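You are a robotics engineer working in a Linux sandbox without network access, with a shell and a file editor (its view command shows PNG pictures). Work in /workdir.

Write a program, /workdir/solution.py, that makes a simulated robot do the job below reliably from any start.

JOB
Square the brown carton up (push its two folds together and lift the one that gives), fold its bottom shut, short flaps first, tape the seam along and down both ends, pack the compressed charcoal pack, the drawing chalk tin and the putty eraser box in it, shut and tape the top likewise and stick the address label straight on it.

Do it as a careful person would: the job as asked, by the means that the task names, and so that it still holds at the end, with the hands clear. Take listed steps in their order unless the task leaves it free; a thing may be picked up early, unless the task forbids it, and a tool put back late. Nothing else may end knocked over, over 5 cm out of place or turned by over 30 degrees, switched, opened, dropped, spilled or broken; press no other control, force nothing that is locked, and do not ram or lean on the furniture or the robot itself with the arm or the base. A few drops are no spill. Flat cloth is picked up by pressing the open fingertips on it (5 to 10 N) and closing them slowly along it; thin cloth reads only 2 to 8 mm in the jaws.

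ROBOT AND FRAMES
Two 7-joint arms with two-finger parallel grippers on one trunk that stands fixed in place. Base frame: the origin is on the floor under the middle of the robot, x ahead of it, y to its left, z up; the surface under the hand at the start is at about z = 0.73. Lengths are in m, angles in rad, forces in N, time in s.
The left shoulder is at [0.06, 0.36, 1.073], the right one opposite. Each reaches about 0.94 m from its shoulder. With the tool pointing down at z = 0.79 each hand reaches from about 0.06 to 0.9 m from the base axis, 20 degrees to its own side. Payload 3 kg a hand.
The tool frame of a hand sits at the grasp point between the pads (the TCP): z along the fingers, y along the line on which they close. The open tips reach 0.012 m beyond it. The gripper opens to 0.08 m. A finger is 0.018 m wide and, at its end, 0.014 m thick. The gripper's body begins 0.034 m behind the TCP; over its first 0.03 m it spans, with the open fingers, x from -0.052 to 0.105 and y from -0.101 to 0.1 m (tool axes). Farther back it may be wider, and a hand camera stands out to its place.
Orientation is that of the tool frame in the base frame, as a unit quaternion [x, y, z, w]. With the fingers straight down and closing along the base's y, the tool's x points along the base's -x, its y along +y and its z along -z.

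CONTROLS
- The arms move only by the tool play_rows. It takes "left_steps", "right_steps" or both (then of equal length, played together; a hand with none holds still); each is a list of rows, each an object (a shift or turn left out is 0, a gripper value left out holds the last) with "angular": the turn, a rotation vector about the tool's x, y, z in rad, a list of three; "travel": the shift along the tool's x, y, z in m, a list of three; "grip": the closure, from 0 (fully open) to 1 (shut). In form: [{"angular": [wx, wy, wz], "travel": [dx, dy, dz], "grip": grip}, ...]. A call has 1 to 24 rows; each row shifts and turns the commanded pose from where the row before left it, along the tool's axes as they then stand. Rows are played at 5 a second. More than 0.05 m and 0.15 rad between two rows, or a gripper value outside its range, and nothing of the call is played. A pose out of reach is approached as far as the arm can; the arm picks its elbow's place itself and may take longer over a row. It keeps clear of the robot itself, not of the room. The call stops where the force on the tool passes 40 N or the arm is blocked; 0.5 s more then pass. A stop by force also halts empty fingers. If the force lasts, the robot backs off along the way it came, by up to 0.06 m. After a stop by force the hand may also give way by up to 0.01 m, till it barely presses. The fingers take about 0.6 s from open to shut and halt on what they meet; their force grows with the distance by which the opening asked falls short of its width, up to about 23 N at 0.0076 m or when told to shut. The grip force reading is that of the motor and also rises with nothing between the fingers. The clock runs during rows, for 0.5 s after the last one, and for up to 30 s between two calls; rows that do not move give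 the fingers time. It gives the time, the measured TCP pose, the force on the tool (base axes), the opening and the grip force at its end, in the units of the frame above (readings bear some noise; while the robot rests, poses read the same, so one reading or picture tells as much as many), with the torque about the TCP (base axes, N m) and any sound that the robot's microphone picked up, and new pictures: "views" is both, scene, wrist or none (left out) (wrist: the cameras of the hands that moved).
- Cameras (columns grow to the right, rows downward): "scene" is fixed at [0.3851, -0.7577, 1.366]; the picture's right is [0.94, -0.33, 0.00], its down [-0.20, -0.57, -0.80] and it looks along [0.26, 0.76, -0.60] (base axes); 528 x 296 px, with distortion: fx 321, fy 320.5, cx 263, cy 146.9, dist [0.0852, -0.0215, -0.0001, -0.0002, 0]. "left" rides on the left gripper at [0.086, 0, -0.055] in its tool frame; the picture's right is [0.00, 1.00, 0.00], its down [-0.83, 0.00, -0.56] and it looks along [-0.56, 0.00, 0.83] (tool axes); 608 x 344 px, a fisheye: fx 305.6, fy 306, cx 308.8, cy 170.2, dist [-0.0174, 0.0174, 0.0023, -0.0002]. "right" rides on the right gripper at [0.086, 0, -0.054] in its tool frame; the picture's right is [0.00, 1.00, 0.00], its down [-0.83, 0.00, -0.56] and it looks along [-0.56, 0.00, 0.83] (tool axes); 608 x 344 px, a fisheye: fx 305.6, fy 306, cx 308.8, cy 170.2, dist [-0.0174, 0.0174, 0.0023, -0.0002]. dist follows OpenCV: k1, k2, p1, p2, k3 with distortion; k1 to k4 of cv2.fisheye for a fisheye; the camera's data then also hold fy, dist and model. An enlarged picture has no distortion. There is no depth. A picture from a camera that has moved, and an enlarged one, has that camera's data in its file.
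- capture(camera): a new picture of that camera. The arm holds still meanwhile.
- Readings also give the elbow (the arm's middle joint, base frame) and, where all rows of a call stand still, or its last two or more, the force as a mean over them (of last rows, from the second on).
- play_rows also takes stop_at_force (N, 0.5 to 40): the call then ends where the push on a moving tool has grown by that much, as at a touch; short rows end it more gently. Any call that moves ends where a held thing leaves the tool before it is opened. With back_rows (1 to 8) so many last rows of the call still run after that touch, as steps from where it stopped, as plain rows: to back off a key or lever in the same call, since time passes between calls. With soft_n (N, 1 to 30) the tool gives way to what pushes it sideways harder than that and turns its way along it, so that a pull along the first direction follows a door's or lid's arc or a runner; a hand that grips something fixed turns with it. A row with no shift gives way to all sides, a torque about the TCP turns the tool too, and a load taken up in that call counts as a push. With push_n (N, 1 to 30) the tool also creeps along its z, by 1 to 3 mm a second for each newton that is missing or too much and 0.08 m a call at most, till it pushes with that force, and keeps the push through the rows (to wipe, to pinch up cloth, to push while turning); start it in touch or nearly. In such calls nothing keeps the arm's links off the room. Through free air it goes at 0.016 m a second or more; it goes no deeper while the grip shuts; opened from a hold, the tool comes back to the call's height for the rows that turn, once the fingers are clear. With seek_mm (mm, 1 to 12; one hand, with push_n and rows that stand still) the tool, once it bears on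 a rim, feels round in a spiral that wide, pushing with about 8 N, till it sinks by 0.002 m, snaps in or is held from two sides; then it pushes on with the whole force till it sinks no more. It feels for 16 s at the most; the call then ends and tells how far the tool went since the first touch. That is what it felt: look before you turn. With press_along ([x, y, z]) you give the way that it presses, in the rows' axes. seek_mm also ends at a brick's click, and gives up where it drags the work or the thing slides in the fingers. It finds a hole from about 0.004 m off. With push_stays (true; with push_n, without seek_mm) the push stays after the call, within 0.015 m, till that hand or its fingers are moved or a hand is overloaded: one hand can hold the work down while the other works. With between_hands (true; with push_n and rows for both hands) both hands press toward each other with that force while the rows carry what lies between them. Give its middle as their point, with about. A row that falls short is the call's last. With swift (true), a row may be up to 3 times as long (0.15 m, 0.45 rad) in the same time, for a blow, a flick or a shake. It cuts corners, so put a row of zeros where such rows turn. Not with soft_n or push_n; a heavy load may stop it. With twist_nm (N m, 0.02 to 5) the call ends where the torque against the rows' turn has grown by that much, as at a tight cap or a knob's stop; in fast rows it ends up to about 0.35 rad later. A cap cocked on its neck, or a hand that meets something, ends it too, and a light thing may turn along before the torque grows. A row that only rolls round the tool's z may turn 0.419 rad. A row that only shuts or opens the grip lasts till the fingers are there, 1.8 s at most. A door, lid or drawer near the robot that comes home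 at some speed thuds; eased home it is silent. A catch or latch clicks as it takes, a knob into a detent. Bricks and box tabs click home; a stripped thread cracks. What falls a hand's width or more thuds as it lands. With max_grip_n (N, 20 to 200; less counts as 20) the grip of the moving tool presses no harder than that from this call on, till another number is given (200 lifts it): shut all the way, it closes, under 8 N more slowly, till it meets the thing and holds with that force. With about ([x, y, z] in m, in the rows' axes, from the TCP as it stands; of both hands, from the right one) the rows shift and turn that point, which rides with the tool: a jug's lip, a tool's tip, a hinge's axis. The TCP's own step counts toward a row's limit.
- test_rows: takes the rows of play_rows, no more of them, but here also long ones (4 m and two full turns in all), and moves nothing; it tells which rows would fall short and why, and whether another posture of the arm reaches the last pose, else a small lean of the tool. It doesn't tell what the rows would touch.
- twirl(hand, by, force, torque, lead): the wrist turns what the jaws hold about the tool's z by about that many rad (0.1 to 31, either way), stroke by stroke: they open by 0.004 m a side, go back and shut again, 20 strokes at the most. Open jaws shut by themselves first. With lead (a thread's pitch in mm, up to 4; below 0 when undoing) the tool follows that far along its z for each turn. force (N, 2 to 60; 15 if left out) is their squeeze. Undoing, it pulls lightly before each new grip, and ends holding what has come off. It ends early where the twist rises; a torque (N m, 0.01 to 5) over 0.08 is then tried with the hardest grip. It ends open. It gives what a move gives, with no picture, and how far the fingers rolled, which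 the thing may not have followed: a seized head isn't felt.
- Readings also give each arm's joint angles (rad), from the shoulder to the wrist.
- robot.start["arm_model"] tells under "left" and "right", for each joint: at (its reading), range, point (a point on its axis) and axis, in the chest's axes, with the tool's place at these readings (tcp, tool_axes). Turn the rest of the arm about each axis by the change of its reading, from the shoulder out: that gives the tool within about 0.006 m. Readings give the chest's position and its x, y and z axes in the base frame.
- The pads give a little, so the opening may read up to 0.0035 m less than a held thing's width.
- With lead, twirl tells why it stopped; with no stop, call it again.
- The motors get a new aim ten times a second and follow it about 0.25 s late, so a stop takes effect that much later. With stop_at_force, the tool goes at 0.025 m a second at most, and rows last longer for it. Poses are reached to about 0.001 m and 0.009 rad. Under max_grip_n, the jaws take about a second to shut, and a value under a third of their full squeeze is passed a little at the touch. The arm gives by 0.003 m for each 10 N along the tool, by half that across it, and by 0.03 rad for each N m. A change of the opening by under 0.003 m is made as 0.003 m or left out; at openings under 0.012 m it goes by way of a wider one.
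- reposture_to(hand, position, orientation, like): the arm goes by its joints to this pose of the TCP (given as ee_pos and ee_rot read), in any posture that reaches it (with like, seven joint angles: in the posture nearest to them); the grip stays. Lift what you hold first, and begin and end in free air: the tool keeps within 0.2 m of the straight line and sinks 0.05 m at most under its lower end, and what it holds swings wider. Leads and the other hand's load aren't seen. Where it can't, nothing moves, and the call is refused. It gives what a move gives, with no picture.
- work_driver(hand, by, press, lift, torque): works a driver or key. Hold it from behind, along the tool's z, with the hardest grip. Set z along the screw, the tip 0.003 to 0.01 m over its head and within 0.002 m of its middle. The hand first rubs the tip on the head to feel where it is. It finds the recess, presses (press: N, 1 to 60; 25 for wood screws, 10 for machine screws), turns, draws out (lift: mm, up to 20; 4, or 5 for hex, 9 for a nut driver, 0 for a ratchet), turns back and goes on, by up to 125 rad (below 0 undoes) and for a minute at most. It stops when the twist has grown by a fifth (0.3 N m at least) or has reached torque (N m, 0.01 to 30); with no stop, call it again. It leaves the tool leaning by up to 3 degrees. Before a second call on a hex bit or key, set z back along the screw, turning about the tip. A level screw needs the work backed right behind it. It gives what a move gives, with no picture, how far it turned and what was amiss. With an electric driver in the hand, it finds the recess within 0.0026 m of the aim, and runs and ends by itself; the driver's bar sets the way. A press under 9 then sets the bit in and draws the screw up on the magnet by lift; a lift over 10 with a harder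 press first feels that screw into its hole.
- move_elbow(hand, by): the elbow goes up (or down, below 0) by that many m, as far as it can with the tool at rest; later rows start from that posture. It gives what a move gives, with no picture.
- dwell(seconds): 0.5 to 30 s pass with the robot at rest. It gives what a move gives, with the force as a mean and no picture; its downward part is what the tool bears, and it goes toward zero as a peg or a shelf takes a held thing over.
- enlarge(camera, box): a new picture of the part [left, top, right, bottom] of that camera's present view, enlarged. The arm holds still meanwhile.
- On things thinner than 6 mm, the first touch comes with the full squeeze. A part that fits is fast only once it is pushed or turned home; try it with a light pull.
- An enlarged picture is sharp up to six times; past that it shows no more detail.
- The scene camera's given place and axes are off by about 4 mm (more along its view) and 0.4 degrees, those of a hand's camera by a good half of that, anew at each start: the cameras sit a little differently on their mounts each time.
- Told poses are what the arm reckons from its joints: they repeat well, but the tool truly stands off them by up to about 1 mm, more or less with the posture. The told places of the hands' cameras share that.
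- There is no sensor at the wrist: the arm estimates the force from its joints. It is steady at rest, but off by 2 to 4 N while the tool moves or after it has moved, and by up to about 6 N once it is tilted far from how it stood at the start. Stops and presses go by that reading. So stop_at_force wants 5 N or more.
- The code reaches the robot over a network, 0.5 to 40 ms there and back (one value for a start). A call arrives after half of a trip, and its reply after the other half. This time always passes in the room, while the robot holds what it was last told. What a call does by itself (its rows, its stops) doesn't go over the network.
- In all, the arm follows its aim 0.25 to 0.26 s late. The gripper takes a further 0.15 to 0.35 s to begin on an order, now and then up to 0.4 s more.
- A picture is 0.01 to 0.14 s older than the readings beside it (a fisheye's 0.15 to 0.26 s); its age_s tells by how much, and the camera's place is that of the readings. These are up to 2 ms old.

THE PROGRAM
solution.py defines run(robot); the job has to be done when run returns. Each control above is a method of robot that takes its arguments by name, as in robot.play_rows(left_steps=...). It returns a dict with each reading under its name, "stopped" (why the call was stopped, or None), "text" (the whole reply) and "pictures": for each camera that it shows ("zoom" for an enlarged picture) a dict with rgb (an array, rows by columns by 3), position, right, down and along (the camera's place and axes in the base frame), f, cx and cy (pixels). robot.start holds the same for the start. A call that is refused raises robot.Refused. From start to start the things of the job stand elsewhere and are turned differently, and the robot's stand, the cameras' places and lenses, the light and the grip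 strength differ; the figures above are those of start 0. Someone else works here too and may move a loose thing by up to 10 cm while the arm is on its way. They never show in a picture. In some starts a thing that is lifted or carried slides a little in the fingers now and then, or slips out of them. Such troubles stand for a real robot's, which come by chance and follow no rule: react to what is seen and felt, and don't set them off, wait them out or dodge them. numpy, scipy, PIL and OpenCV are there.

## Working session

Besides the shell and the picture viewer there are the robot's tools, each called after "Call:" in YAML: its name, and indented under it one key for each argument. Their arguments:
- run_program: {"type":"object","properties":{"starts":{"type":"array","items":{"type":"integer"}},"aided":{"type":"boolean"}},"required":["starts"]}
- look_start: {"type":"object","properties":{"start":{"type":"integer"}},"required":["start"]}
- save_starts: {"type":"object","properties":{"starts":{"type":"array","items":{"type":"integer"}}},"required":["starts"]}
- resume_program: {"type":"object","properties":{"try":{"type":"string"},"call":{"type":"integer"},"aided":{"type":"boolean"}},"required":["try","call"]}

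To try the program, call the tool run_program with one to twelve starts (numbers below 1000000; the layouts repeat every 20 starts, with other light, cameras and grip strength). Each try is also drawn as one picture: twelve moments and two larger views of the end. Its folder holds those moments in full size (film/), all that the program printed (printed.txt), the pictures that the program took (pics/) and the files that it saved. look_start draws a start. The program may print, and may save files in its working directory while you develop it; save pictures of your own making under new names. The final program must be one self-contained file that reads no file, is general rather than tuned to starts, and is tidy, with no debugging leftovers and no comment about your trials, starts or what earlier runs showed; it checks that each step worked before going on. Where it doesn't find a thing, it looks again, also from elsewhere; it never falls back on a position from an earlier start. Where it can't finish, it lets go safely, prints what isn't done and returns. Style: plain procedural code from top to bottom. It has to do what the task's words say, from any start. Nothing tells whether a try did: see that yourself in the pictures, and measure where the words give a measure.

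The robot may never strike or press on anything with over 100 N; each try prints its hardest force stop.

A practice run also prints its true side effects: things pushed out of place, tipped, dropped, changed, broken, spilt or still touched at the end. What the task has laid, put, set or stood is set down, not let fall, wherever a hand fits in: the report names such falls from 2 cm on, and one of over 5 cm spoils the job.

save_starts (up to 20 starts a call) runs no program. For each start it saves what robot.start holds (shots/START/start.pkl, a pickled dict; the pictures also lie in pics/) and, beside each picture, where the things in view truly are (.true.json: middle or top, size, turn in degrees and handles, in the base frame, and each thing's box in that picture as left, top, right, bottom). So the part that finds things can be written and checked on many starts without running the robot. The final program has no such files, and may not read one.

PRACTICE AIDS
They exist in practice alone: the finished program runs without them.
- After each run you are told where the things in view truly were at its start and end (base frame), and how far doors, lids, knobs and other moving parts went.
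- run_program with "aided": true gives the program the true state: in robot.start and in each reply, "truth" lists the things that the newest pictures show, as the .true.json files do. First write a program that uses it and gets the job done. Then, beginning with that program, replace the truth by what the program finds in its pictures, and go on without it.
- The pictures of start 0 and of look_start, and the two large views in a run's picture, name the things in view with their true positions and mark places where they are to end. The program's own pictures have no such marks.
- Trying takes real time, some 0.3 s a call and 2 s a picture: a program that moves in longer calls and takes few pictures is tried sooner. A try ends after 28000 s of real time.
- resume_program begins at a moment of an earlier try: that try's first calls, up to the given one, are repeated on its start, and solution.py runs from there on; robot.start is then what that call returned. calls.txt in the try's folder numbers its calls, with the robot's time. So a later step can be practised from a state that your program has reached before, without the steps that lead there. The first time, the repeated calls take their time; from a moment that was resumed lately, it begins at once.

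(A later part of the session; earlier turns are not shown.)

View /workdir/v/c.png

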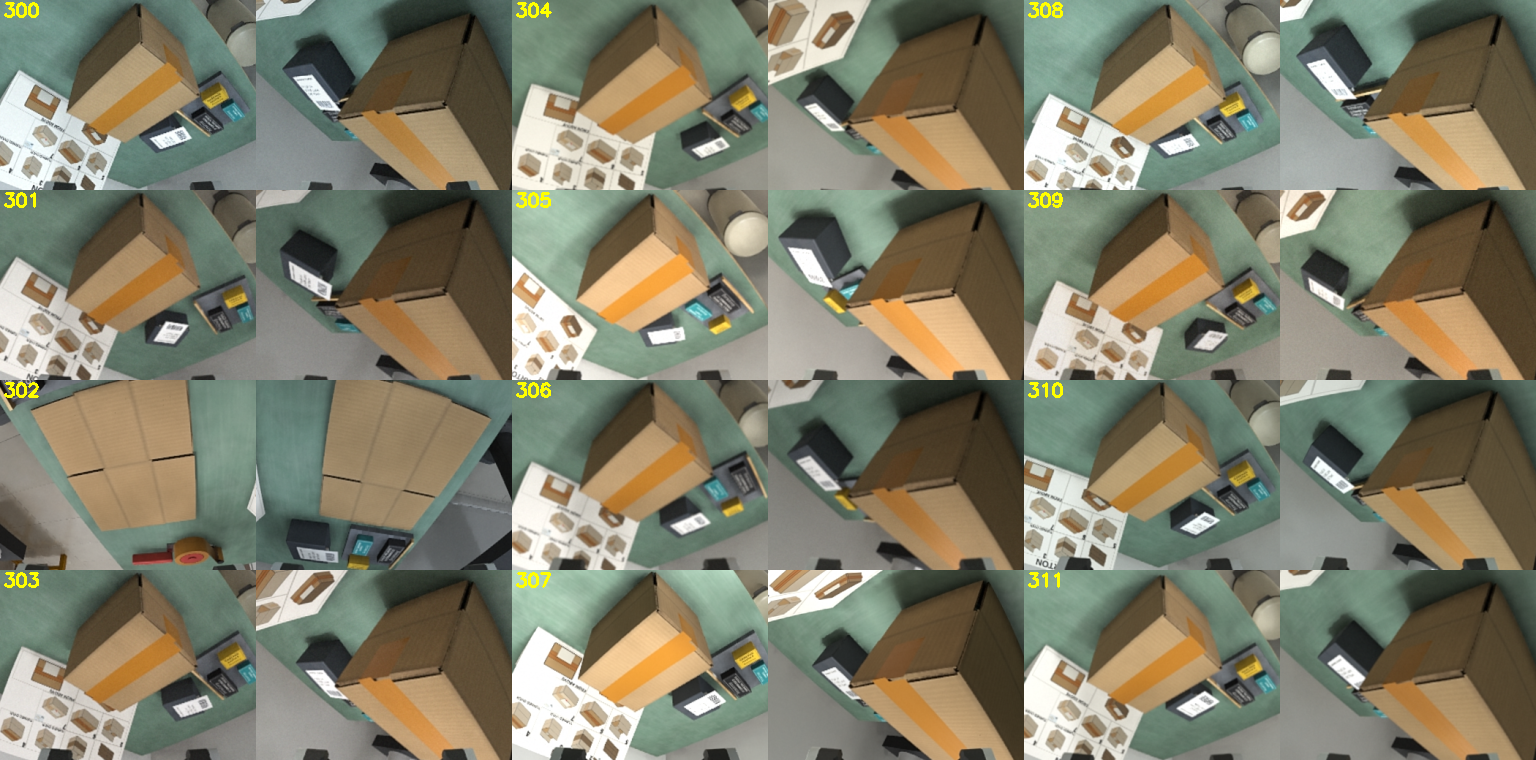

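Call:
run_program:
  starts: [312,313,314,315,316,317,318,319,320,321,322,323]
  aided: false

```text
start 312: the program ran to its end; ended at 841 s after 467 calls; force stops 0; side effects: none; picture: runs/140_start312/film.png
truly, at the start (base frame, m): brown carton middle [0.537, -0.163, 0.732], turned -90.0 degrees; compressed charcoal pack middle [0.551, 0.132, 0.76], turned -88.0 degrees; brown carton inside top [0.498, -0.163, 0.813], turned -90.0 degrees; drawing chalk tin middle [0.461, 0.143, 0.759], turned -88.0 degrees; putty eraser box middle [0.475, 0.029, 0.765], turned 2.0 degrees; address label middle [0.655, 0.07, 0.805], turned -87.0 degrees; label feeder middle [0.681, 0.071, 0.767], turned -87.0 degrees; order board middle [0.508, 0.1, 0.746], turned -88.0 degrees; brown carton back wall middle [0.538, -0.323, 0.741], turned to 178.0 degrees (shut 90.0, open 0.0); brown carton back top flap middle [0.624, -0.323, 0.741], turned to 0.0 degrees (shut 90.0, open 0.0); brown carton right top flap middle [0.62, -0.353, 0.735], turned to -0.0 degrees (shut 90.0, open 0.0); brown carton right wall middle [0.538, -0.353, 0.735], turned to 2.0 degrees (shut 90.0, open 0.0); brown carton back bottom flap middle [0.451, -0.323, 0.741], turned to 0.0 degrees (shut 90.0, open 0.0); brown carton right bottom flap middle [0.455, -0.353, 0.735], turned to -0.0 degrees (shut 90.0, open 0.0); brown carton front top flap middle [0.623, -0.163, 0.732], turned to 0.0 degrees (shut 90.0, open 0.0); brown carton left top flap middle [0.619, -0.133, 0.738], turned to 0.0 degrees (shut 90.0, open 0.0)
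truly, at the end (base frame, m): brown carton middle [0.627, -0.303, 0.777], turned 180.0 degrees; address label middle [0.616, -0.181, 0.825], turned -90.0 degrees; order board middle [0.508, 0.1, 0.746], turned -88.0 degrees; red tape gun middle [0.589, -0.536, 0.759], turned 2.0 degrees; label feeder middle [0.681, 0.071, 0.767], turned -87.0 degrees; brown carton front top flap middle [0.627, -0.262, 0.823], turned to 90.2 degrees (shut 90.0, open 0.0)
truly, parts that move: brown carton back wall turns from 90 (shut) to 0 (open) degrees: 178 at the start, 45 to 178 on the way, 92.2 at the end; brown carton back top flap turns from 90 (shut) to 0 (open) degrees: 0 at the start, -84.2 to 90.3 on the way, 90.3 at the end; brown carton right top flap turns from 90 (shut) to 0 (open) degrees: -0 at the start, -0 to 149.4 on the way, 90 at the end; brown carton right wall turns from 90 (shut) to 0 (open) degrees: 2 at the start, 2 to 135 on the way, 87.8 at the end; brown carton back bottom flap turns from 90 (shut) to 0 (open) degrees: 0 at the start, -2.4 to 90.3 on the way, 90 at the end; brown carton right bottom flap turns from 90 (shut) to 0 (open) degrees: -0 at the start, -0 to 149.3 on the way, 89.7 at the end; brown carton front top flap turns from 90 (shut) to 0 (open) degrees: 0 at the start, -85 to 90.3 on the way, 90.2 at the end; brown carton left top flap turns from 90 (shut) to 0 (open) degrees: 0 at the start, 0 to 149.5 on the way, 90 at the end
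The carton is packed, taped and labelled.

start 313: the program ran to its end; ended at 859 s after 476 calls; force stops 0; side effects: none; picture: runs/140_start313/film.png
truly, at the start (base frame, m): brown carton middle [0.54, -0.111, 0.732], turned -78.0 degrees; compressed charcoal pack middle [0.543, 0.183, 0.76], turned -83.0 degrees; brown carton inside top [0.502, -0.12, 0.813], turned -78.0 degrees; drawing chalk tin middle [0.452, 0.187, 0.759], turned -83.0 degrees; putty eraser box middle [0.476, 0.074, 0.765], turned 7.0 degrees; address label middle [0.684, 0.141, 0.805], turned -97.0 degrees; brown carton back wall middle [0.575, -0.267, 0.741], turned to 178.0 degrees (shut 90.0, open 0.0); brown carton back top flap middle [0.659, -0.249, 0.741], turned to 0.0 degrees (shut 90.0, open 0.0); brown carton right wall middle [0.581, -0.297, 0.735], turned to 2.0 degrees (shut 90.0, open 0.0); brown carton right top flap middle [0.662, -0.279, 0.735], turned to -0.0 degrees (shut 90.0, open 0.0); brown carton back bottom flap middle [0.49, -0.286, 0.741], turned to 0.0 degrees (shut 90.0, open 0.0); brown carton front top flap middle [0.625, -0.093, 0.732], turned to 0.0 degrees (shut 90.0, open 0.0); brown carton left wall middle [0.534, -0.082, 0.738], turned to 2.0 degrees (shut 90.0, open 0.0); brown carton left top flap middle [0.614, -0.064, 0.738], turned to 0.0 degrees (shut 90.0, open 0.0); label feeder middle [0.709, 0.137, 0.767], turned -97.0 degrees; brown carton right bottom flap middle [0.501, -0.315, 0.735], turned to -0.0 degrees (shut 90.0, open 0.0)
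truly, at the end (base frame, m): brown carton middle [0.625, -0.259, 0.777], turned 180.0 degrees; address label middle [0.615, -0.136, 0.825], turned -90.0 degrees; order board middle [0.502, 0.148, 0.746], turned -83.0 degrees; red tape gun middle [0.626, -0.522, 0.759], turned 28.0 degrees; label feeder middle [0.709, 0.137, 0.767], turned -97.0 degrees; brown carton back top flap middle [0.619, -0.136, 0.823], turned to 90.3 degrees (shut 90.0, open 0.0); brown carton back wall middle [0.62, -0.095, 0.777], turned to 92.4 degrees (shut 90.0, open 0.0); brown carton right top flap middle [0.551, -0.175, 0.819], turned to 90.7 degrees (shut 90.0, open 0.0)
truly, parts that move: brown carton back wall turns from 90 (shut) to 0 (open) degrees: 178 at the start, 45 to 178 on the way, 92.4 at the end; brown carton back top flap turns from 90 (shut) to 0 (open) degrees: 0 at the start, -85.2 to 90.3 on the way, 90.3 at the end; brown carton right wall turns from 90 (shut) to 0 (open) degrees: 2 at the start, 2 to 135 on the way, 87.6 at the end; brown carton right top flap turns from 90 (shut) to 0 (open) degrees: -0 at the start, -0 to 150.4 on the way, 90.7 at the end; brown carton back bottom flap turns from 90 (shut) to 0 (open) degrees: 0 at the start, -2.4 to 90.3 on the way, 90 at the end; brown carton front top flap turns from 90 (shut) to 0 (open) degrees: 0 at the start, -85.5 to 90.3 on the way, 90.2 at the end; brown carton left wall turns from 90 (shut) to 0 (open) degrees: 2 at the start, 2 to 135 on the way, 87.6 at the end; brown carton left top flap turns from 90 (shut) to 0 (open) degrees: 0 at the start, 0 to 150.4 on the way, 90.6 at the end
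The carton is packed, taped and labelled.

start 314: the program ran to its end; ended at 827 s after 468 calls; force stops 0; side effects: none; picture: runs/140_start314/film.png
truly, at the start (base frame, m): brown carton middle [0.643, -0.105, 0.732], turned -90.0 degrees; compressed charcoal pack middle [0.626, 0.267, 0.76], turned -90.0 degrees; brown carton inside top [0.603, -0.105, 0.813], turned -90.0 degrees; drawing chalk tin middle [0.536, 0.282, 0.759], turned -90.0 degrees; putty eraser box middle [0.546, 0.167, 0.765], turned 0.0 degrees; address label middle [0.76, 0.14, 0.805], turned -90.0 degrees; order board middle [0.581, 0.237, 0.746], turned -90.0 degrees; brown carton front bottom flap middle [0.557, -0.105, 0.732], turned to 0.0 degrees (shut 90.0, open 0.0); brown carton left bottom flap middle [0.561, -0.075, 0.738], turned to 0.0 degrees (shut 90.0, open 0.0); brown carton back bottom flap middle [0.557, -0.265, 0.741], turned to 0.0 degrees (shut 90.0, open 0.0); brown carton right bottom flap middle [0.561, -0.295, 0.735], turned to -0.0 degrees (shut 90.0, open 0.0); brown carton left wall middle [0.643, -0.075, 0.738], turned to 2.0 degrees (shut 90.0, open 0.0); brown carton back wall middle [0.643, -0.265, 0.741], turned to 178.0 degrees (shut 90.0, open 0.0); brown carton left top flap middle [0.725, -0.075, 0.738], turned to 0.0 degrees (shut 90.0, open 0.0); brown carton front top flap middle [0.729, -0.105, 0.732], turned to 0.0 degrees (shut 90.0, open 0.0); brown carton back top flap middle [0.729, -0.265, 0.741], turned to 0.0 degrees (shut 90.0, open 0.0)
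truly, at the end (base frame, m): brown carton middle [0.626, -0.251, 0.777], turned -180.0 degrees; address label middle [0.616, -0.13, 0.825], turned -90.0 degrees; order board middle [0.581, 0.237, 0.746], turned -90.0 degrees; red tape gun middle [0.676, -0.494, 0.759], turned 11.0 degrees; brown carton back top flap middle [0.619, -0.128, 0.823], turned to 90.3 degrees (shut 90.0, open 0.0); brown carton back wall middle [0.618, -0.088, 0.777], turned to 92.3 degrees (shut 90.0, open 0.0); brown carton right top flap middle [0.551, -0.168, 0.819], turned to 90.3 degrees (shut 90.0, open 0.0)
truly, parts that move: brown carton front bottom flap turns from 90 (shut) to 0 (open) degrees: 0 at the start, 0 to 90.3 on the way, 90 at the end; brown carton left bottom flap turns from 90 (shut) to 0 (open) degrees: 0 at the start, 0 to 150.2 on the way, 89.7 at the end; brown carton back bottom flap turns from 90 (shut) to 0 (open) degrees: 0 at the start, -2.8 to 90.3 on the way, 90 at the end; brown carton right bottom flap turns from 90 (shut) to 0 (open) degrees: -0 at the start, -0 to 150.1 on the way, 89.7 at the end; brown carton left wall turns from 90 (shut) to 0 (open) degrees: 2 at the start, 2 to 135 on the way, 87.7 at the end; brown carton back wall turns from 90 (shut) to 0 (open) degrees: 178 at the start, 45 to 178 on the way, 92.3 at the end; brown carton left top flap turns from 90 (shut) to 0 (open) degrees: 0 at the start, 0 to 150.2 on the way, 90.7 at the end; brown carton front top flap turns from 90 (shut) to 0 (open) degrees: 0 at the start, -86.4 to 90.3 on the way, 90.2 at the end
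The carton is packed, taped and labelled.

start 315: the program ran to its end; ended at 818 s after 458 calls; force stops 0; side effects: none; picture: runs/140_start315/film.png
truly, at the start (base frame, m): brown carton middle [0.638, -0.183, 0.732], turned -75.0 degrees; compressed charcoal pack middle [0.643, 0.15, 0.76], turned -79.0 degrees; brown carton inside top [0.6, -0.193, 0.813], turned -75.0 degrees; drawing chalk tin middle [0.552, 0.148, 0.759], turned -79.0 degrees; putty eraser box middle [0.584, 0.037, 0.765], turned 11.0 degrees; address label middle [0.772, 0.076, 0.805], turned -80.0 degrees; order board middle [0.605, 0.113, 0.746], turned -79.0 degrees; brown carton back bottom flap middle [0.595, -0.36, 0.741], turned to 0.0 degrees (shut 90.0, open 0.0); brown carton right bottom flap middle [0.606, -0.388, 0.735], turned to -0.0 degrees (shut 90.0, open 0.0); brown carton front bottom flap middle [0.554, -0.205, 0.732], turned to 0.0 degrees (shut 90.0, open 0.0); brown carton back wall middle [0.678, -0.338, 0.741], turned to 178.0 degrees (shut 90.0, open 0.0); brown carton left bottom flap middle [0.55, -0.175, 0.738], turned to 0.0 degrees (shut 90.0, open 0.0); label feeder middle [0.798, 0.08, 0.767], turned -80.0 degrees; brown carton left wall middle [0.63, -0.154, 0.738], turned to 2.0 degrees (shut 90.0, open 0.0); red tape gun middle [0.683, -0.516, 0.759], turned 4.0 degrees; brown carton back top flap middle [0.762, -0.316, 0.741], turned to 0.0 degrees (shut 90.0, open 0.0)
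truly, at the end (base frame, m): brown carton middle [0.623, -0.301, 0.777], turned -180.0 degrees; address label middle [0.614, -0.181, 0.825], turned -90.0 degrees; order board middle [0.605, 0.113, 0.746], turned -79.0 degrees; red tape gun middle [0.683, -0.514, 0.759], turned 4.0 degrees; brown carton front top flap middle [0.623, -0.26, 0.823], turned to 90.2 degrees (shut 90.0, open 0.0)
truly, parts that move: brown carton back bottom flap turns from 90 (shut) to 0 (open) degrees: 0 at the start, -2.4 to 90.3 on the way, 90 at the end; brown carton right bottom flap turns from 90 (shut) to 0 (open) degrees: -0 at the start, -0 to 147.7 on the way, 89.7 at the end; brown carton front bottom flap turns from 90 (shut) to 0 (open) degrees: 0 at the start, 0 to 90.3 on the way, 90 at the end; brown carton back wall turns from 90 (shut) to 0 (open) degrees: 178 at the start, 45 to 178 on the way, 90.3 at the end; brown carton left bottom flap turns from 90 (shut) to 0 (open) degrees: 0 at the start, 0 to 149.3 on the way, 89.7 at the end; brown carton left wall turns from 90 (shut) to 0 (open) degrees: 2 at the start, 2 to 135 on the way, 89.7 at the end; brown carton back top flap turns from 90 (shut) to 0 (open) degrees: 0 at the start, -84.5 to 90.3 on the way, 90.3 at the end; brown carton left top flap turns from 90 (shut) to 0 (open) degrees: 0 at the start, 0 to 150 on the way, 90.5 at the end
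The carton is packed, taped and labelled.

start 316: the program ran to its end; ended at 889 s after 499 calls; force stops 0; side effects: none; picture: runs/140_start316/film.png
truly, at the start (base frame, m): brown carton middle [0.644, -0.19, 0.732], turned -70.0 degrees; compressed charcoal pack middle [0.647, 0.13, 0.76], turned -87.0 degrees; brown carton inside top [0.606, -0.203, 0.813], turned -70.0 degrees; drawing chalk tin middle [0.556, 0.14, 0.759], turned -87.0 degrees; putty eraser box middle [0.573, 0.026, 0.765], turned 3.0 degrees; address label middle [0.771, 0.109, 0.805], turned -105.0 degrees; order board middle [0.604, 0.097, 0.746], turned -87.0 degrees; brown carton back bottom flap middle [0.616, -0.369, 0.741], turned to 0.0 degrees (shut 90.0, open 0.0); brown carton back wall middle [0.697, -0.34, 0.741], turned to 178.0 degrees (shut 90.0, open 0.0); brown carton front bottom flap middle [0.562, -0.219, 0.732], turned to 0.0 degrees (shut 90.0, open 0.0); label feeder middle [0.796, 0.102, 0.767], turned -105.0 degrees; brown carton left bottom flap middle [0.556, -0.189, 0.738], turned to 0.0 degrees (shut 90.0, open 0.0); red tape gun middle [0.731, -0.518, 0.759], turned 17.0 degrees; brown carton left wall middle [0.634, -0.161, 0.738], turned to 2.0 degrees (shut 90.0, open 0.0); brown carton back top flap middle [0.778, -0.312, 0.741], turned to 0.0 degrees (shut 90.0, open 0.0); brown carton front top flap middle [0.725, -0.161, 0.732], turned to 0.0 degrees (shut 90.0, open 0.0)
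truly, at the end (base frame, m): brown carton middle [0.624, -0.308, 0.777], turned 180.0 degrees; address label middle [0.616, -0.187, 0.825], turned -90.0 degrees; order board middle [0.604, 0.097, 0.746], turned -87.0 degrees; brown carton front top flap middle [0.624, -0.268, 0.823], turned to 90.3 degrees (shut 90.0, open 0.0); red tape gun middle [0.731, -0.514, 0.759], turned 18.0 degrees
truly, parts that move: brown carton back bottom flap turns from 90 (shut) to 0 (open) degrees: 0 at the start, -3.3 to 90.3 on the way, 90 at the end; brown carton back wall turns from 90 (shut) to 0 (open) degrees: 178 at the start, 45 to 178 on the way, 91 at the end; brown carton front bottom flap turns from 90 (shut) to 0 (open) degrees: 0 at the start, 0 to 90.3 on the way, 90 at the end; brown carton left bottom flap turns from 90 (shut) to 0 (open) degrees: 0 at the start, 0 to 149 on the way, 89.7 at the end; brown carton left wall turns from 90 (shut) to 0 (open) degrees: 2 at the start, 2 to 135 on the way, 89 at the end; brown carton back top flap turns from 90 (shut) to 0 (open) degrees: 0 at the start, -84.6 to 90.4 on the way, 90.3 at the end; brown carton front top flap turns from 90 (shut) to 0 (open) degrees: 0 at the start, -84.7 to 90.4 on the way, 90.3 at the end; brown carton left top flap turns from 90 (shut) to 0 (open) degrees: 0 at the start, 0 to 152.8 on the way, 91.9 at the end
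Trouble: the chalk tin slipped out of the jaws
The carton is packed, taped and labelled.

start 317: the program ran to its end; ended at 874 s after 485 calls; force stops 0; side effects: none; picture: runs/140_start317/film.png
truly, at the start (base frame, m): brown carton middle [0.543, -0.105, 0.732], turned -90.0 degrees; compressed charcoal pack middle [0.552, 0.18, 0.76], turned -90.0 degrees; brown carton inside top [0.503, -0.105, 0.813], turned -90.0 degrees; drawing chalk tin middle [0.462, 0.195, 0.759], turned -90.0 degrees; putty eraser box middle [0.472, 0.08, 0.765], turned 0.0 degrees; address label middle [0.66, 0.14, 0.805], turned -90.0 degrees; order board middle [0.507, 0.15, 0.746], turned -90.0 degrees; brown carton back wall middle [0.543, -0.265, 0.741], turned to 178.0 degrees (shut 90.0, open 0.0); label feeder middle [0.686, 0.14, 0.767], turned -90.0 degrees; brown carton back top flap middle [0.629, -0.265, 0.741], turned to 0.0 degrees (shut 90.0, open 0.0); brown carton right wall middle [0.543, -0.295, 0.735], turned to 2.0 degrees (shut 90.0, open 0.0); brown carton right top flap middle [0.626, -0.295, 0.735], turned to -0.0 degrees (shut 90.0, open 0.0); brown carton front top flap middle [0.629, -0.105, 0.732], turned to 0.0 degrees (shut 90.0, open 0.0); brown carton back bottom flap middle [0.457, -0.265, 0.741], turned to 0.0 degrees (shut 90.0, open 0.0); brown carton left wall middle [0.543, -0.075, 0.738], turned to 2.0 degrees (shut 90.0, open 0.0); brown carton left top flap middle [0.625, -0.075, 0.738], turned to 0.0 degrees (shut 90.0, open 0.0)
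truly, at the end (base frame, m): brown carton middle [0.627, -0.252, 0.777], turned 180.0 degrees; address label middle [0.616, -0.13, 0.825], turned -90.0 degrees; order board middle [0.507, 0.15, 0.746], turned -90.0 degrees; red tape gun middle [0.574, -0.494, 0.759], turned 11.0 degrees; label feeder middle [0.686, 0.14, 0.767], turned -90.0 degrees; brown carton back top flap middle [0.62, -0.129, 0.823], turned to 90.3 degrees (shut 90.0, open 0.0); brown carton back wall middle [0.62, -0.088, 0.777], turned to 92.4 degrees (shut 90.0, open 0.0); brown carton right top flap middle [0.552, -0.168, 0.818], turned to 91.2 degrees (shut 90.0, open 0.0)
truly, parts that move: brown carton back wall turns from 90 (shut) to 0 (open) degrees: 178 at the start, 45 to 178 on the way, 92.4 at the end; brown carton back top flap turns from 90 (shut) to 0 (open) degrees: 0 at the start, -84.7 to 90.4 on the way, 90.3 at the end; brown carton right wall turns from 90 (shut) to 0 (open) degrees: 2 at the start, 2 to 135 on the way, 87.6 at the end; brown carton right top flap turns from 90 (shut) to 0 (open) degrees: -0 at the start, -0 to 151.8 on the way, 91.2 at the end; brown carton front top flap turns from 90 (shut) to 0 (open) degrees: 0 at the start, -85.8 to 90.4 on the way, 90.2 at the end; brown carton back bottom flap turns from 90 (shut) to 0 (open) degrees: 0 at the start, -2.4 to 90.3 on the way, 90 at the end; brown carton left wall turns from 90 (shut) to 0 (open) degrees: 2 at the start, 2 to 135 on the way, 87.6 at the end; brown carton left top flap turns from 90 (shut) to 0 (open) degrees: 0 at the start, 0 to 153.6 on the way, 92.4 at the end
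The carton is packed, taped and labelled.

start 318: the program ran to its end; ended at 854 s after 481 calls; force stops 0; side effects: none; picture: runs/140_start318/film.png
truly, at the start (base frame, m): brown carton middle [0.63, -0.112, 0.732], turned -91.0 degrees; compressed charcoal pack middle [0.583, 0.238, 0.76], turned -92.0 degrees; brown carton inside top [0.591, -0.112, 0.813], turned -91.0 degrees; drawing chalk tin middle [0.493, 0.256, 0.759], turned -92.0 degrees; putty eraser box middle [0.499, 0.141, 0.765], turned -2.0 degrees; address label middle [0.729, 0.135, 0.805], turned -98.0 degrees; brown carton left bottom flap middle [0.548, -0.081, 0.738], turned to 0.0 degrees (shut 90.0, open 0.0); brown carton front bottom flap middle [0.544, -0.112, 0.732], turned to 0.0 degrees (shut 90.0, open 0.0); brown carton back bottom flap middle [0.542, -0.271, 0.741], turned to 0.0 degrees (shut 90.0, open 0.0); brown carton left wall middle [0.631, -0.082, 0.738], turned to 2.0 degrees (shut 90.0, open 0.0); order board middle [0.537, 0.209, 0.746], turned -92.0 degrees; brown carton back wall middle [0.629, -0.272, 0.741], turned to 178.0 degrees (shut 90.0, open 0.0); brown carton right bottom flap middle [0.546, -0.302, 0.735], turned to -0.0 degrees (shut 90.0, open 0.0); brown carton right wall middle [0.628, -0.303, 0.735], turned to 2.0 degrees (shut 90.0, open 0.0); brown carton left top flap middle [0.713, -0.083, 0.738], turned to 0.0 degrees (shut 90.0, open 0.0); brown carton front top flap middle [0.717, -0.113, 0.732], turned to 0.0 degrees (shut 90.0, open 0.0)
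truly, at the end (base frame, m): brown carton middle [0.624, -0.254, 0.777], turned 180.0 degrees; address label middle [0.614, -0.131, 0.826], turned -90.0 degrees; order board middle [0.537, 0.209, 0.746], turned -92.0 degrees; red tape gun middle [0.674, -0.504, 0.759], turned 34.0 degrees; brown carton back top flap middle [0.619, -0.131, 0.823], turned to 90.3 degrees (shut 90.0, open 0.0); brown carton back wall middle [0.619, -0.09, 0.777], turned to 92.0 degrees (shut 90.0, open 0.0); label feeder middle [0.755, 0.132, 0.767], turned -98.0 degrees; brown carton right top flap middle [0.551, -0.17, 0.819], turned to 90.0 degrees (shut 90.0, open 0.0)
truly, parts that move: brown carton left bottom flap turns from 90 (shut) to 0 (open) degrees: 0 at the start, 0 to 148.4 on the way, 89.7 at the end; brown carton front bottom flap turns from 90 (shut) to 0 (open) degrees: 0 at the start, -0.6 to 90.3 on the way, 90 at the end; brown carton back bottom flap turns from 90 (shut) to 0 (open) degrees: 0 at the start, -2.6 to 90.3 on the way, 90 at the end; brown carton left wall turns from 90 (shut) to 0 (open) degrees: 2 at the start, 2 to 135 on the way, 88 at the end; brown carton back wall turns from 90 (shut) to 0 (open) degrees: 178 at the start, 45 to 178 on the way, 92 at the end; brown carton right bottom flap turns from 90 (shut) to 0 (open) degrees: -0 at the start, -0 to 148 on the way, 89.7 at the end; brown carton right wall turns from 90 (shut) to 0 (open) degrees: 2 at the start, 2 to 135 on the way, 88 at the end; brown carton left top flap turns from 90 (shut) to 0 (open) degrees: 0 at the start, 0 to 148.2 on the way, 90 at the end
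The carton is packed, taped and labelled.

start 319: the program ran to its end; ended at 875 s after 492 calls; force stops 0; side effects: none; picture: runs/140_start319/film.png
truly, at the start (base frame, m): brown carton middle [0.646, -0.05, 0.732], turned -98.0 degrees; compressed charcoal pack middle [0.65, 0.236, 0.76], turned -93.0 degrees; brown carton inside top [0.607, -0.044, 0.813], turned -98.0 degrees; drawing chalk tin middle [0.561, 0.256, 0.759], turned -93.0 degrees; putty eraser box middle [0.564, 0.141, 0.765], turned -3.0 degrees; address label middle [0.762, 0.181, 0.805], turned -85.0 degrees; order board middle [0.603, 0.209, 0.746], turned -93.0 degrees; brown carton back bottom flap middle [0.539, -0.197, 0.741], turned to 0.0 degrees (shut 90.0, open 0.0); brown carton back wall middle [0.625, -0.208, 0.741], turned to 178.0 degrees (shut 90.0, open 0.0); brown carton front bottom flap middle [0.56, -0.038, 0.732], turned to 0.0 degrees (shut 90.0, open 0.0); brown carton left bottom flap middle [0.568, -0.009, 0.738], turned to 0.0 degrees (shut 90.0, open 0.0); brown carton left wall middle [0.65, -0.02, 0.738], turned to 2.0 degrees (shut 90.0, open 0.0); brown carton back top flap middle [0.71, -0.219, 0.741], turned to 0.0 degrees (shut 90.0, open 0.0); brown carton front top flap middle [0.731, -0.061, 0.732], turned to 0.0 degrees (shut 90.0, open 0.0); brown carton left top flap middle [0.731, -0.031, 0.738], turned to 0.0 degrees (shut 90.0, open 0.0); label feeder middle [0.788, 0.183, 0.767], turned -85.0 degrees
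truly, at the end (base frame, m): brown carton middle [0.623, -0.253, 0.777], turned 180.0 degrees; address label middle [0.618, -0.128, 0.825], turned -90.0 degrees; order board middle [0.603, 0.209, 0.746], turned -93.0 degrees; brown carton back top flap middle [0.619, -0.13, 0.823], turned to 90.3 degrees (shut 90.0, open 0.0); brown carton back wall middle [0.619, -0.089, 0.777], turned to 91.8 degrees (shut 90.0, open 0.0); brown carton right top flap middle [0.55, -0.17, 0.819], turned to 90.0 degrees (shut 90.0, open 0.0); red tape gun middle [0.696, -0.434, 0.759], turned 7.0 degrees
truly, parts that move: brown carton back bottom flap turns from 90 (shut) to 0 (open) degrees: 0 at the start, -2.4 to 90.3 on the way, 90 at the end; brown carton back wall turns from 90 (shut) to 0 (open) degrees: 178 at the start, 45 to 178 on the way, 91.8 at the end; brown carton front bottom flap turns from 90 (shut) to 0 (open) degrees: 0 at the start, -0.4 to 90.3 on the way, 90 at the end; brown carton left bottom flap turns from 90 (shut) to 0 (open) degrees: 0 at the start, 0 to 151.9 on the way, 89.7 at the end; brown carton left wall turns from 90 (shut) to 0 (open) degrees: 2 at the start, 2 to 135 on the way, 88.2 at the end; brown carton back top flap turns from 90 (shut) to 0 (open) degrees: 0 at the start, -84.6 to 90.3 on the way, 90.3 at the end; brown carton front top flap turns from 90 (shut) to 0 (open) degrees: 0 at the start, -85.7 to 90.3 on the way, 90.2 at the end; brown carton left top flap turns from 90 (shut) to 0 (open) degrees: 0 at the start, 0 to 155 on the way, 90 at the end
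The carton is packed, taped and labelled.

start 320: the program ran to its end; ended at 830 s after 466 calls; force stops 0; side effects: none; picture: runs/140_start320/film.png
truly, at the start (base frame, m): brown carton middle [0.591, -0.132, 0.732], turned -59.0 degrees; compressed charcoal pack middle [0.611, 0.18, 0.76], turned -89.0 degrees; brown carton inside top [0.557, -0.152, 0.813], turned -59.0 degrees; drawing chalk tin middle [0.521, 0.193, 0.759], turned -89.0 degrees; putty eraser box middle [0.533, 0.079, 0.765], turned 1.0 degrees; address label middle [0.722, 0.11, 0.805], turned -103.0 degrees; brown carton back wall middle [0.674, -0.268, 0.741], turned to 178.0 degrees (shut 90.0, open 0.0); brown carton back bottom flap middle [0.6, -0.313, 0.741], turned to 0.0 degrees (shut 90.0, open 0.0); brown carton back top flap middle [0.748, -0.223, 0.741], turned to 0.0 degrees (shut 90.0, open 0.0); brown carton right bottom flap middle [0.619, -0.337, 0.735], turned to -0.0 degrees (shut 90.0, open 0.0); brown carton left wall middle [0.576, -0.106, 0.738], turned to 2.0 degrees (shut 90.0, open 0.0); brown carton front bottom flap middle [0.517, -0.176, 0.732], turned to 0.0 degrees (shut 90.0, open 0.0); brown carton left bottom flap middle [0.505, -0.149, 0.738], turned to 0.0 degrees (shut 90.0, open 0.0); brown carton front top flap middle [0.665, -0.087, 0.732], turned to 0.0 degrees (shut 90.0, open 0.0); brown carton left top flap middle [0.646, -0.063, 0.738], turned to 0.0 degrees (shut 90.0, open 0.0); order board middle [0.567, 0.149, 0.746], turned -89.0 degrees
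truly, at the end (base frame, m): brown carton middle [0.625, -0.252, 0.777], turned 180.0 degrees; address label middle [0.613, -0.131, 0.825], turned -90.0 degrees; order board middle [0.567, 0.149, 0.746], turned -89.0 degrees; red tape gun middle [0.663, -0.51, 0.759], turned 4.0 degrees; brown carton back top flap middle [0.62, -0.129, 0.823], turned to 90.3 degrees (shut 90.0, open 0.0); brown carton back wall middle [0.62, -0.088, 0.777], turned to 92.1 degrees (shut 90.0, open 0.0); label feeder middle [0.747, 0.104, 0.767], turned -103.0 degrees; brown carton right top flap middle [0.552, -0.168, 0.819], turned to 90.0 degrees (shut 90.0, open 0.0)
truly, parts that move: brown carton back wall turns from 90 (shut) to 0 (open) degrees: 178 at the start, 45 to 178 on the way, 92.1 at the end; brown carton back bottom flap turns from 90 (shut) to 0 (open) degrees: 0 at the start, -2.3 to 90.3 on the way, 90 at the end; brown carton back top flap turns from 90 (shut) to 0 (open) degrees: 0 at the start, -85.1 to 90.3 on the way, 90.3 at the end; brown carton right bottom flap turns from 90 (shut) to 0 (open) degrees: -0 at the start, -0 to 148.7 on the way, 89.7 at the end; brown carton left wall turns from 90 (shut) to 0 (open) degrees: 2 at the start, 2 to 135 on the way, 87.9 at the end; brown carton front bottom flap turns from 90 (shut) to 0 (open) degrees: 0 at the start, -0.1 to 90.3 on the way, 90 at the end; brown carton left bottom flap turns from 90 (shut) to 0 (open) degrees: 0 at the start, 0 to 147.9 on the way, 89.7 at the end; brown carton front top flap turns from 90 (shut) to 0 (open) degrees: 0 at the start, -84.9 to 90.3 on the way, 90.2 at the end
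The carton is packed, taped and labelled.

start 321: the program ran to its end; ended at 878 s after 494 calls; force stops 0; side effects: none; picture: runs/140_start321/film.png
truly, at the start (base frame, m): brown carton middle [0.594, -0.054, 0.732], turned -89.0 degrees; compressed charcoal pack middle [0.602, 0.25, 0.76], turned -99.0 degrees; brown carton inside top [0.554, -0.054, 0.813], turned -89.0 degrees; drawing chalk tin middle [0.515, 0.278, 0.759], turned -99.0 degrees; putty eraser box middle [0.508, 0.163, 0.765], turned -9.0 degrees; address label middle [0.739, 0.126, 0.805], turned -60.0 degrees; brown carton back top flap middle [0.682, -0.212, 0.741], turned to 0.0 degrees (shut 90.0, open 0.0); brown carton back wall middle [0.596, -0.214, 0.741], turned to 178.0 degrees (shut 90.0, open 0.0); brown carton right wall middle [0.596, -0.244, 0.735], turned to 2.0 degrees (shut 90.0, open 0.0); red tape gun middle [0.611, -0.414, 0.759], turned 8.0 degrees; brown carton back bottom flap middle [0.509, -0.215, 0.741], turned to 0.0 degrees (shut 90.0, open 0.0); brown carton right bottom flap middle [0.514, -0.245, 0.735], turned to -0.0 degrees (shut 90.0, open 0.0); brown carton front top flap middle [0.68, -0.053, 0.732], turned to 0.0 degrees (shut 90.0, open 0.0); brown carton left top flap middle [0.676, -0.022, 0.738], turned to 0.0 degrees (shut 90.0, open 0.0); brown carton left wall middle [0.593, -0.024, 0.738], turned to 2.0 degrees (shut 90.0, open 0.0); order board middle [0.553, 0.227, 0.746], turned -99.0 degrees
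truly, at the end (base frame, m): brown carton middle [0.626, -0.253, 0.777], turned 180.0 degrees; address label middle [0.616, -0.133, 0.825], turned -90.0 degrees; order board middle [0.553, 0.227, 0.746], turned -99.0 degrees; red tape gun middle [0.614, -0.41, 0.759], turned 8.0 degrees; brown carton back top flap middle [0.622, -0.13, 0.823], turned to 90.3 degrees (shut 90.0, open 0.0); brown carton back wall middle [0.622, -0.089, 0.777], turned to 91.8 degrees (shut 90.0, open 0.0); label feeder middle [0.762, 0.139, 0.767], turned -60.0 degrees; brown carton right top flap middle [0.553, -0.17, 0.818], turned to 91.1 degrees (shut 90.0, open 0.0)
truly, parts that move: brown carton back top flap turns from 90 (shut) to 0 (open) degrees: 0 at the start, -85.2 to 90.3 on the way, 90.3 at the end; brown carton back wall turns from 90 (shut) to 0 (open) degrees: 178 at the start, 45 to 178 on the way, 91.8 at the end; brown carton right wall turns from 90 (shut) to 0 (open) degrees: 2 at the start, 2 to 135 on the way, 88.2 at the end; brown carton back bottom flap turns from 90 (shut) to 0 (open) degrees: 0 at the start, -2.6 to 90.3 on the way, 90 at the end; brown carton right bottom flap turns from 90 (shut) to 0 (open) degrees: -0 at the start, -0 to 147.4 on the way, 89.7 at the end; brown carton front top flap turns from 90 (shut) to 0 (open) degrees: 0 at the start, -85.3 to 90.3 on the way, 90.2 at the end; brown carton left top flap turns from 90 (shut) to 0 (open) degrees: 0 at the start, 0 to 151.5 on the way, 90 at the end; brown carton left wall turns from 90 (shut) to 0 (open) degrees: 2 at the start, 2 to 135 on the way, 88.2 at the end
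The carton is packed, taped and labelled.

start 322: the program ran to its end; ended at 834 s after 468 calls; force stops 0; side effects: none; picture: runs/140_start322/film.png
truly, at the start (base frame, m): brown carton middle [0.698, -0.082, 0.732], turned -92.0 degrees; compressed charcoal pack middle [0.607, 0.13, 0.76], turned 88.0 degrees; brown carton inside top [0.658, -0.081, 0.813], turned -92.0 degrees; drawing chalk tin middle [0.696, 0.112, 0.759], turned 88.0 degrees; putty eraser box middle [0.69, 0.227, 0.765], turned 178.0 degrees; address label middle [0.818, 0.123, 0.805], turned -85.0 degrees; brown carton back bottom flap middle [0.607, -0.24, 0.741], turned to 0.0 degrees (shut 90.0, open 0.0); order board middle [0.653, 0.158, 0.746], turned 88.0 degrees; brown carton right bottom flap middle [0.61, -0.27, 0.735], turned to -0.0 degrees (shut 90.0, open 0.0); brown carton front bottom flap middle [0.611, -0.08, 0.732], turned to 0.0 degrees (shut 90.0, open 0.0); brown carton back wall middle [0.693, -0.242, 0.741], turned to 178.0 degrees (shut 90.0, open 0.0); brown carton left bottom flap middle [0.616, -0.05, 0.738], turned to 0.0 degrees (shut 90.0, open 0.0); brown carton right wall middle [0.693, -0.272, 0.735], turned to 2.0 degrees (shut 90.0, open 0.0); brown carton left wall middle [0.699, -0.052, 0.738], turned to 2.0 degrees (shut 90.0, open 0.0); label feeder middle [0.844, 0.125, 0.767], turned -85.0 degrees; brown carton back top flap middle [0.78, -0.244, 0.741], turned to 0.0 degrees (shut 90.0, open 0.0)
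truly, at the end (base frame, m): brown carton middle [0.655, -0.253, 0.777], turned 180.0 degrees; address label middle [0.646, -0.13, 0.825], turned -91.0 degrees; order board middle [0.659, 0.159, 0.746], turned 89.0 degrees; brown carton back top flap middle [0.651, -0.13, 0.823], turned to 90.3 degrees (shut 90.0, open 0.0); brown carton back wall middle [0.651, -0.089, 0.777], turned to 92.1 degrees (shut 90.0, open 0.0); brown carton right top flap middle [0.582, -0.169, 0.819], turned to 90.0 degrees (shut 90.0, open 0.0)
truly, parts that move: brown carton back bottom flap turns from 90 (shut) to 0 (open) degrees: 0 at the start, -2.3 to 90.3 on the way, 90 at the end; brown carton right bottom flap turns from 90 (shut) to 0 (open) degrees: -0 at the start, -0 to 149.4 on the way, 89.7 at the end; brown carton front bottom flap turns from 90 (shut) to 0 (open) degrees: 0 at the start, 0 to 90.3 on the way, 90 at the end; brown carton back wall turns from 90 (shut) to 0 (open) degrees: 178 at the start, 45 to 178 on the way, 92.1 at the end; brown carton left bottom flap turns from 90 (shut) to 0 (open) degrees: 0 at the start, 0 to 151.7 on the way, 89.7 at the end; brown carton right wall turns from 90 (shut) to 0 (open) degrees: 2 at the start, 2 to 135 on the way, 87.9 at the end; brown carton left wall turns from 90 (shut) to 0 (open) degrees: 2 at the start, 2 to 135 on the way, 87.9 at the end; brown carton back top flap turns from 90 (shut) to 0 (open) degrees: 0 at the start, -84.3 to 90.3 on the way, 90.3 at the end
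The carton is packed, taped and labelled.

start 323: the program ran to its end; ended at 874 s after 478 calls; force stops 0; side effects: none; picture: runs/140_start323/film.png
truly, at the start (base frame, m): brown carton middle [0.541, -0.174, 0.732], turned -82.0 degrees; compressed charcoal pack middle [0.55, 0.145, 0.76], turned -88.0 degrees; brown carton inside top [0.502, -0.179, 0.813], turned -82.0 degrees; drawing chalk tin middle [0.459, 0.157, 0.759], turned -88.0 degrees; putty eraser box middle [0.473, 0.043, 0.765], turned 2.0 degrees; address label middle [0.663, 0.122, 0.805], turned -104.0 degrees; label feeder middle [0.688, 0.115, 0.767], turned -104.0 degrees; brown carton back bottom flap middle [0.478, -0.344, 0.741], turned to 0.0 degrees (shut 90.0, open 0.0); brown carton back wall middle [0.564, -0.332, 0.741], turned to 178.0 degrees (shut 90.0, open 0.0); order board middle [0.506, 0.114, 0.746], turned -88.0 degrees; brown carton back top flap middle [0.649, -0.32, 0.741], turned to 0.0 degrees (shut 90.0, open 0.0); brown carton front bottom flap middle [0.456, -0.186, 0.732], turned to 0.0 degrees (shut 90.0, open 0.0); brown carton left bottom flap middle [0.455, -0.156, 0.738], turned to 0.0 degrees (shut 90.0, open 0.0); brown carton left wall middle [0.537, -0.144, 0.738], turned to 2.0 degrees (shut 90.0, open 0.0); red tape gun middle [0.597, -0.52, 0.759], turned 12.0 degrees; brown carton front top flap middle [0.627, -0.162, 0.732], turned to 0.0 degrees (shut 90.0, open 0.0)
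truly, at the end (base frame, m): brown carton middle [0.626, -0.292, 0.777], turned -180.0 degrees; address label middle [0.616, -0.168, 0.826], turned -89.0 degrees; order board middle [0.506, 0.114, 0.746], turned -88.0 degrees; red tape gun middle [0.597, -0.516, 0.759], turned 13.0 degrees; label feeder middle [0.688, 0.115, 0.767], turned -104.0 degrees
truly, parts that move: brown carton back bottom flap turns from 90 (shut) to 0 (open) degrees: 0 at the start, -2.4 to 90.3 on the way, 90 at the end; brown carton back wall turns from 90 (shut) to 0 (open) degrees: 178 at the start, 45 to 178 on the way, 92.3 at the end; brown carton back top flap turns from 90 (shut) to 0 (open) degrees: 0 at the start, -84.9 to 90.3 on the way, 90.3 at the end; brown carton front bottom flap turns from 90 (shut) to 0 (open) degrees: 0 at the start, 0 to 90.3 on the way, 90 at the end; brown carton left bottom flap turns from 90 (shut) to 0 (open) degrees: 0 at the start, 0 to 148 on the way, 89.7 at the end; brown carton left wall turns from 90 (shut) to 0 (open) degrees: 2 at the start, 2 to 135 on the way, 87.7 at the end; brown carton front top flap turns from 90 (shut) to 0 (open) degrees: 0 at the start, -85.3 to 90.3 on the way, 90.2 at the end; brown carton left top flap turns from 90 (shut) to 0 (open) degrees: 0 at the start, 0 to 148.9 on the way, 90.1 at the end
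The carton is packed, taped and labelled.
```

```bash
cd /workdir && cmp solution.py cand_140.py && echo same && cat chk.py && python3 chk.py 140 0 6 v/a.png; python3 chk.py 140 6 12 v/b.png; ls -la v/a.png v/b.png
```

```text
same
# chk.py <try prefix>: per start: goods in carton, bottom seam, bottom far end, top far end, final views
import sys,glob,json,cv2,numpy as np
rows=[]
for d in sorted(glob.glob(f'/workdir/runs/{sys.argv[1]}_*'))[int(sys.argv[2]):int(sys.argv[3])]:
    J=[(f,json.load(open(f))) for f in sorted(glob.glob(d+'/pics/*.json'),key=lambda f:int(f.split('/')[-1].split('_')[0])) if not f.endswith('true.json')]
    far=[f for f,j in J if f.endswith('right.json') and j['along'][0]<-0.2 and j['position'][0]>0.75 and j['position'][2]<1.08 and j['along'][2]<-0.1 and j['along'][1]>0.2 and j['position'][1]<-0.28]
    ins=[f for f,j in J if f.endswith('left.json') and j['position'][1]<-0.2 and j['position'][2]>1.0 and abs(j['right'][0])>0.97]
    last=[f for f,j in J if f.endswith('left.json')][-1]
    def im(f,c=None):
        a=cv2.imread(f[:-4]+'png'); return cv2.resize(a if c is None else a[c[1]:c[3],c[0]:c[2]],(256,190),interpolation=cv2.INTER_AREA)
    idx={f:i for i,(f,j) in enumerate(J)}
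    blank=np.zeros((190,256,3),np.uint8)
    C=(130,0,480,260)
    t=[im(J[idx[far[0]]-1][0],C) if far else blank, im(far[0],C) if far else blank, im(ins[-1],(90,0,520,320)) if ins else blank, im(far[-1],C) if far else blank, im(last,C)]
    e=cv2.imread(sorted(glob.glob(d+'/film/*.png'))[-1]); t.append(cv2.resize(e,(338,190),interpolation=cv2.INTER_AREA))
    r=np.hstack(t); cv2.putText(r,d.split('start')[-1],(3,16),0,0.6,(0,255,255),2); rows.append(r)
cv2.imwrite(sys.argv[4],np.vstack(rows))
-rw-r--r-- 1 agent agent 2582956 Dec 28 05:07 v/a.png
-rw-r--r-- 1 agent agent 2622772 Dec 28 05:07 v/b.png
```

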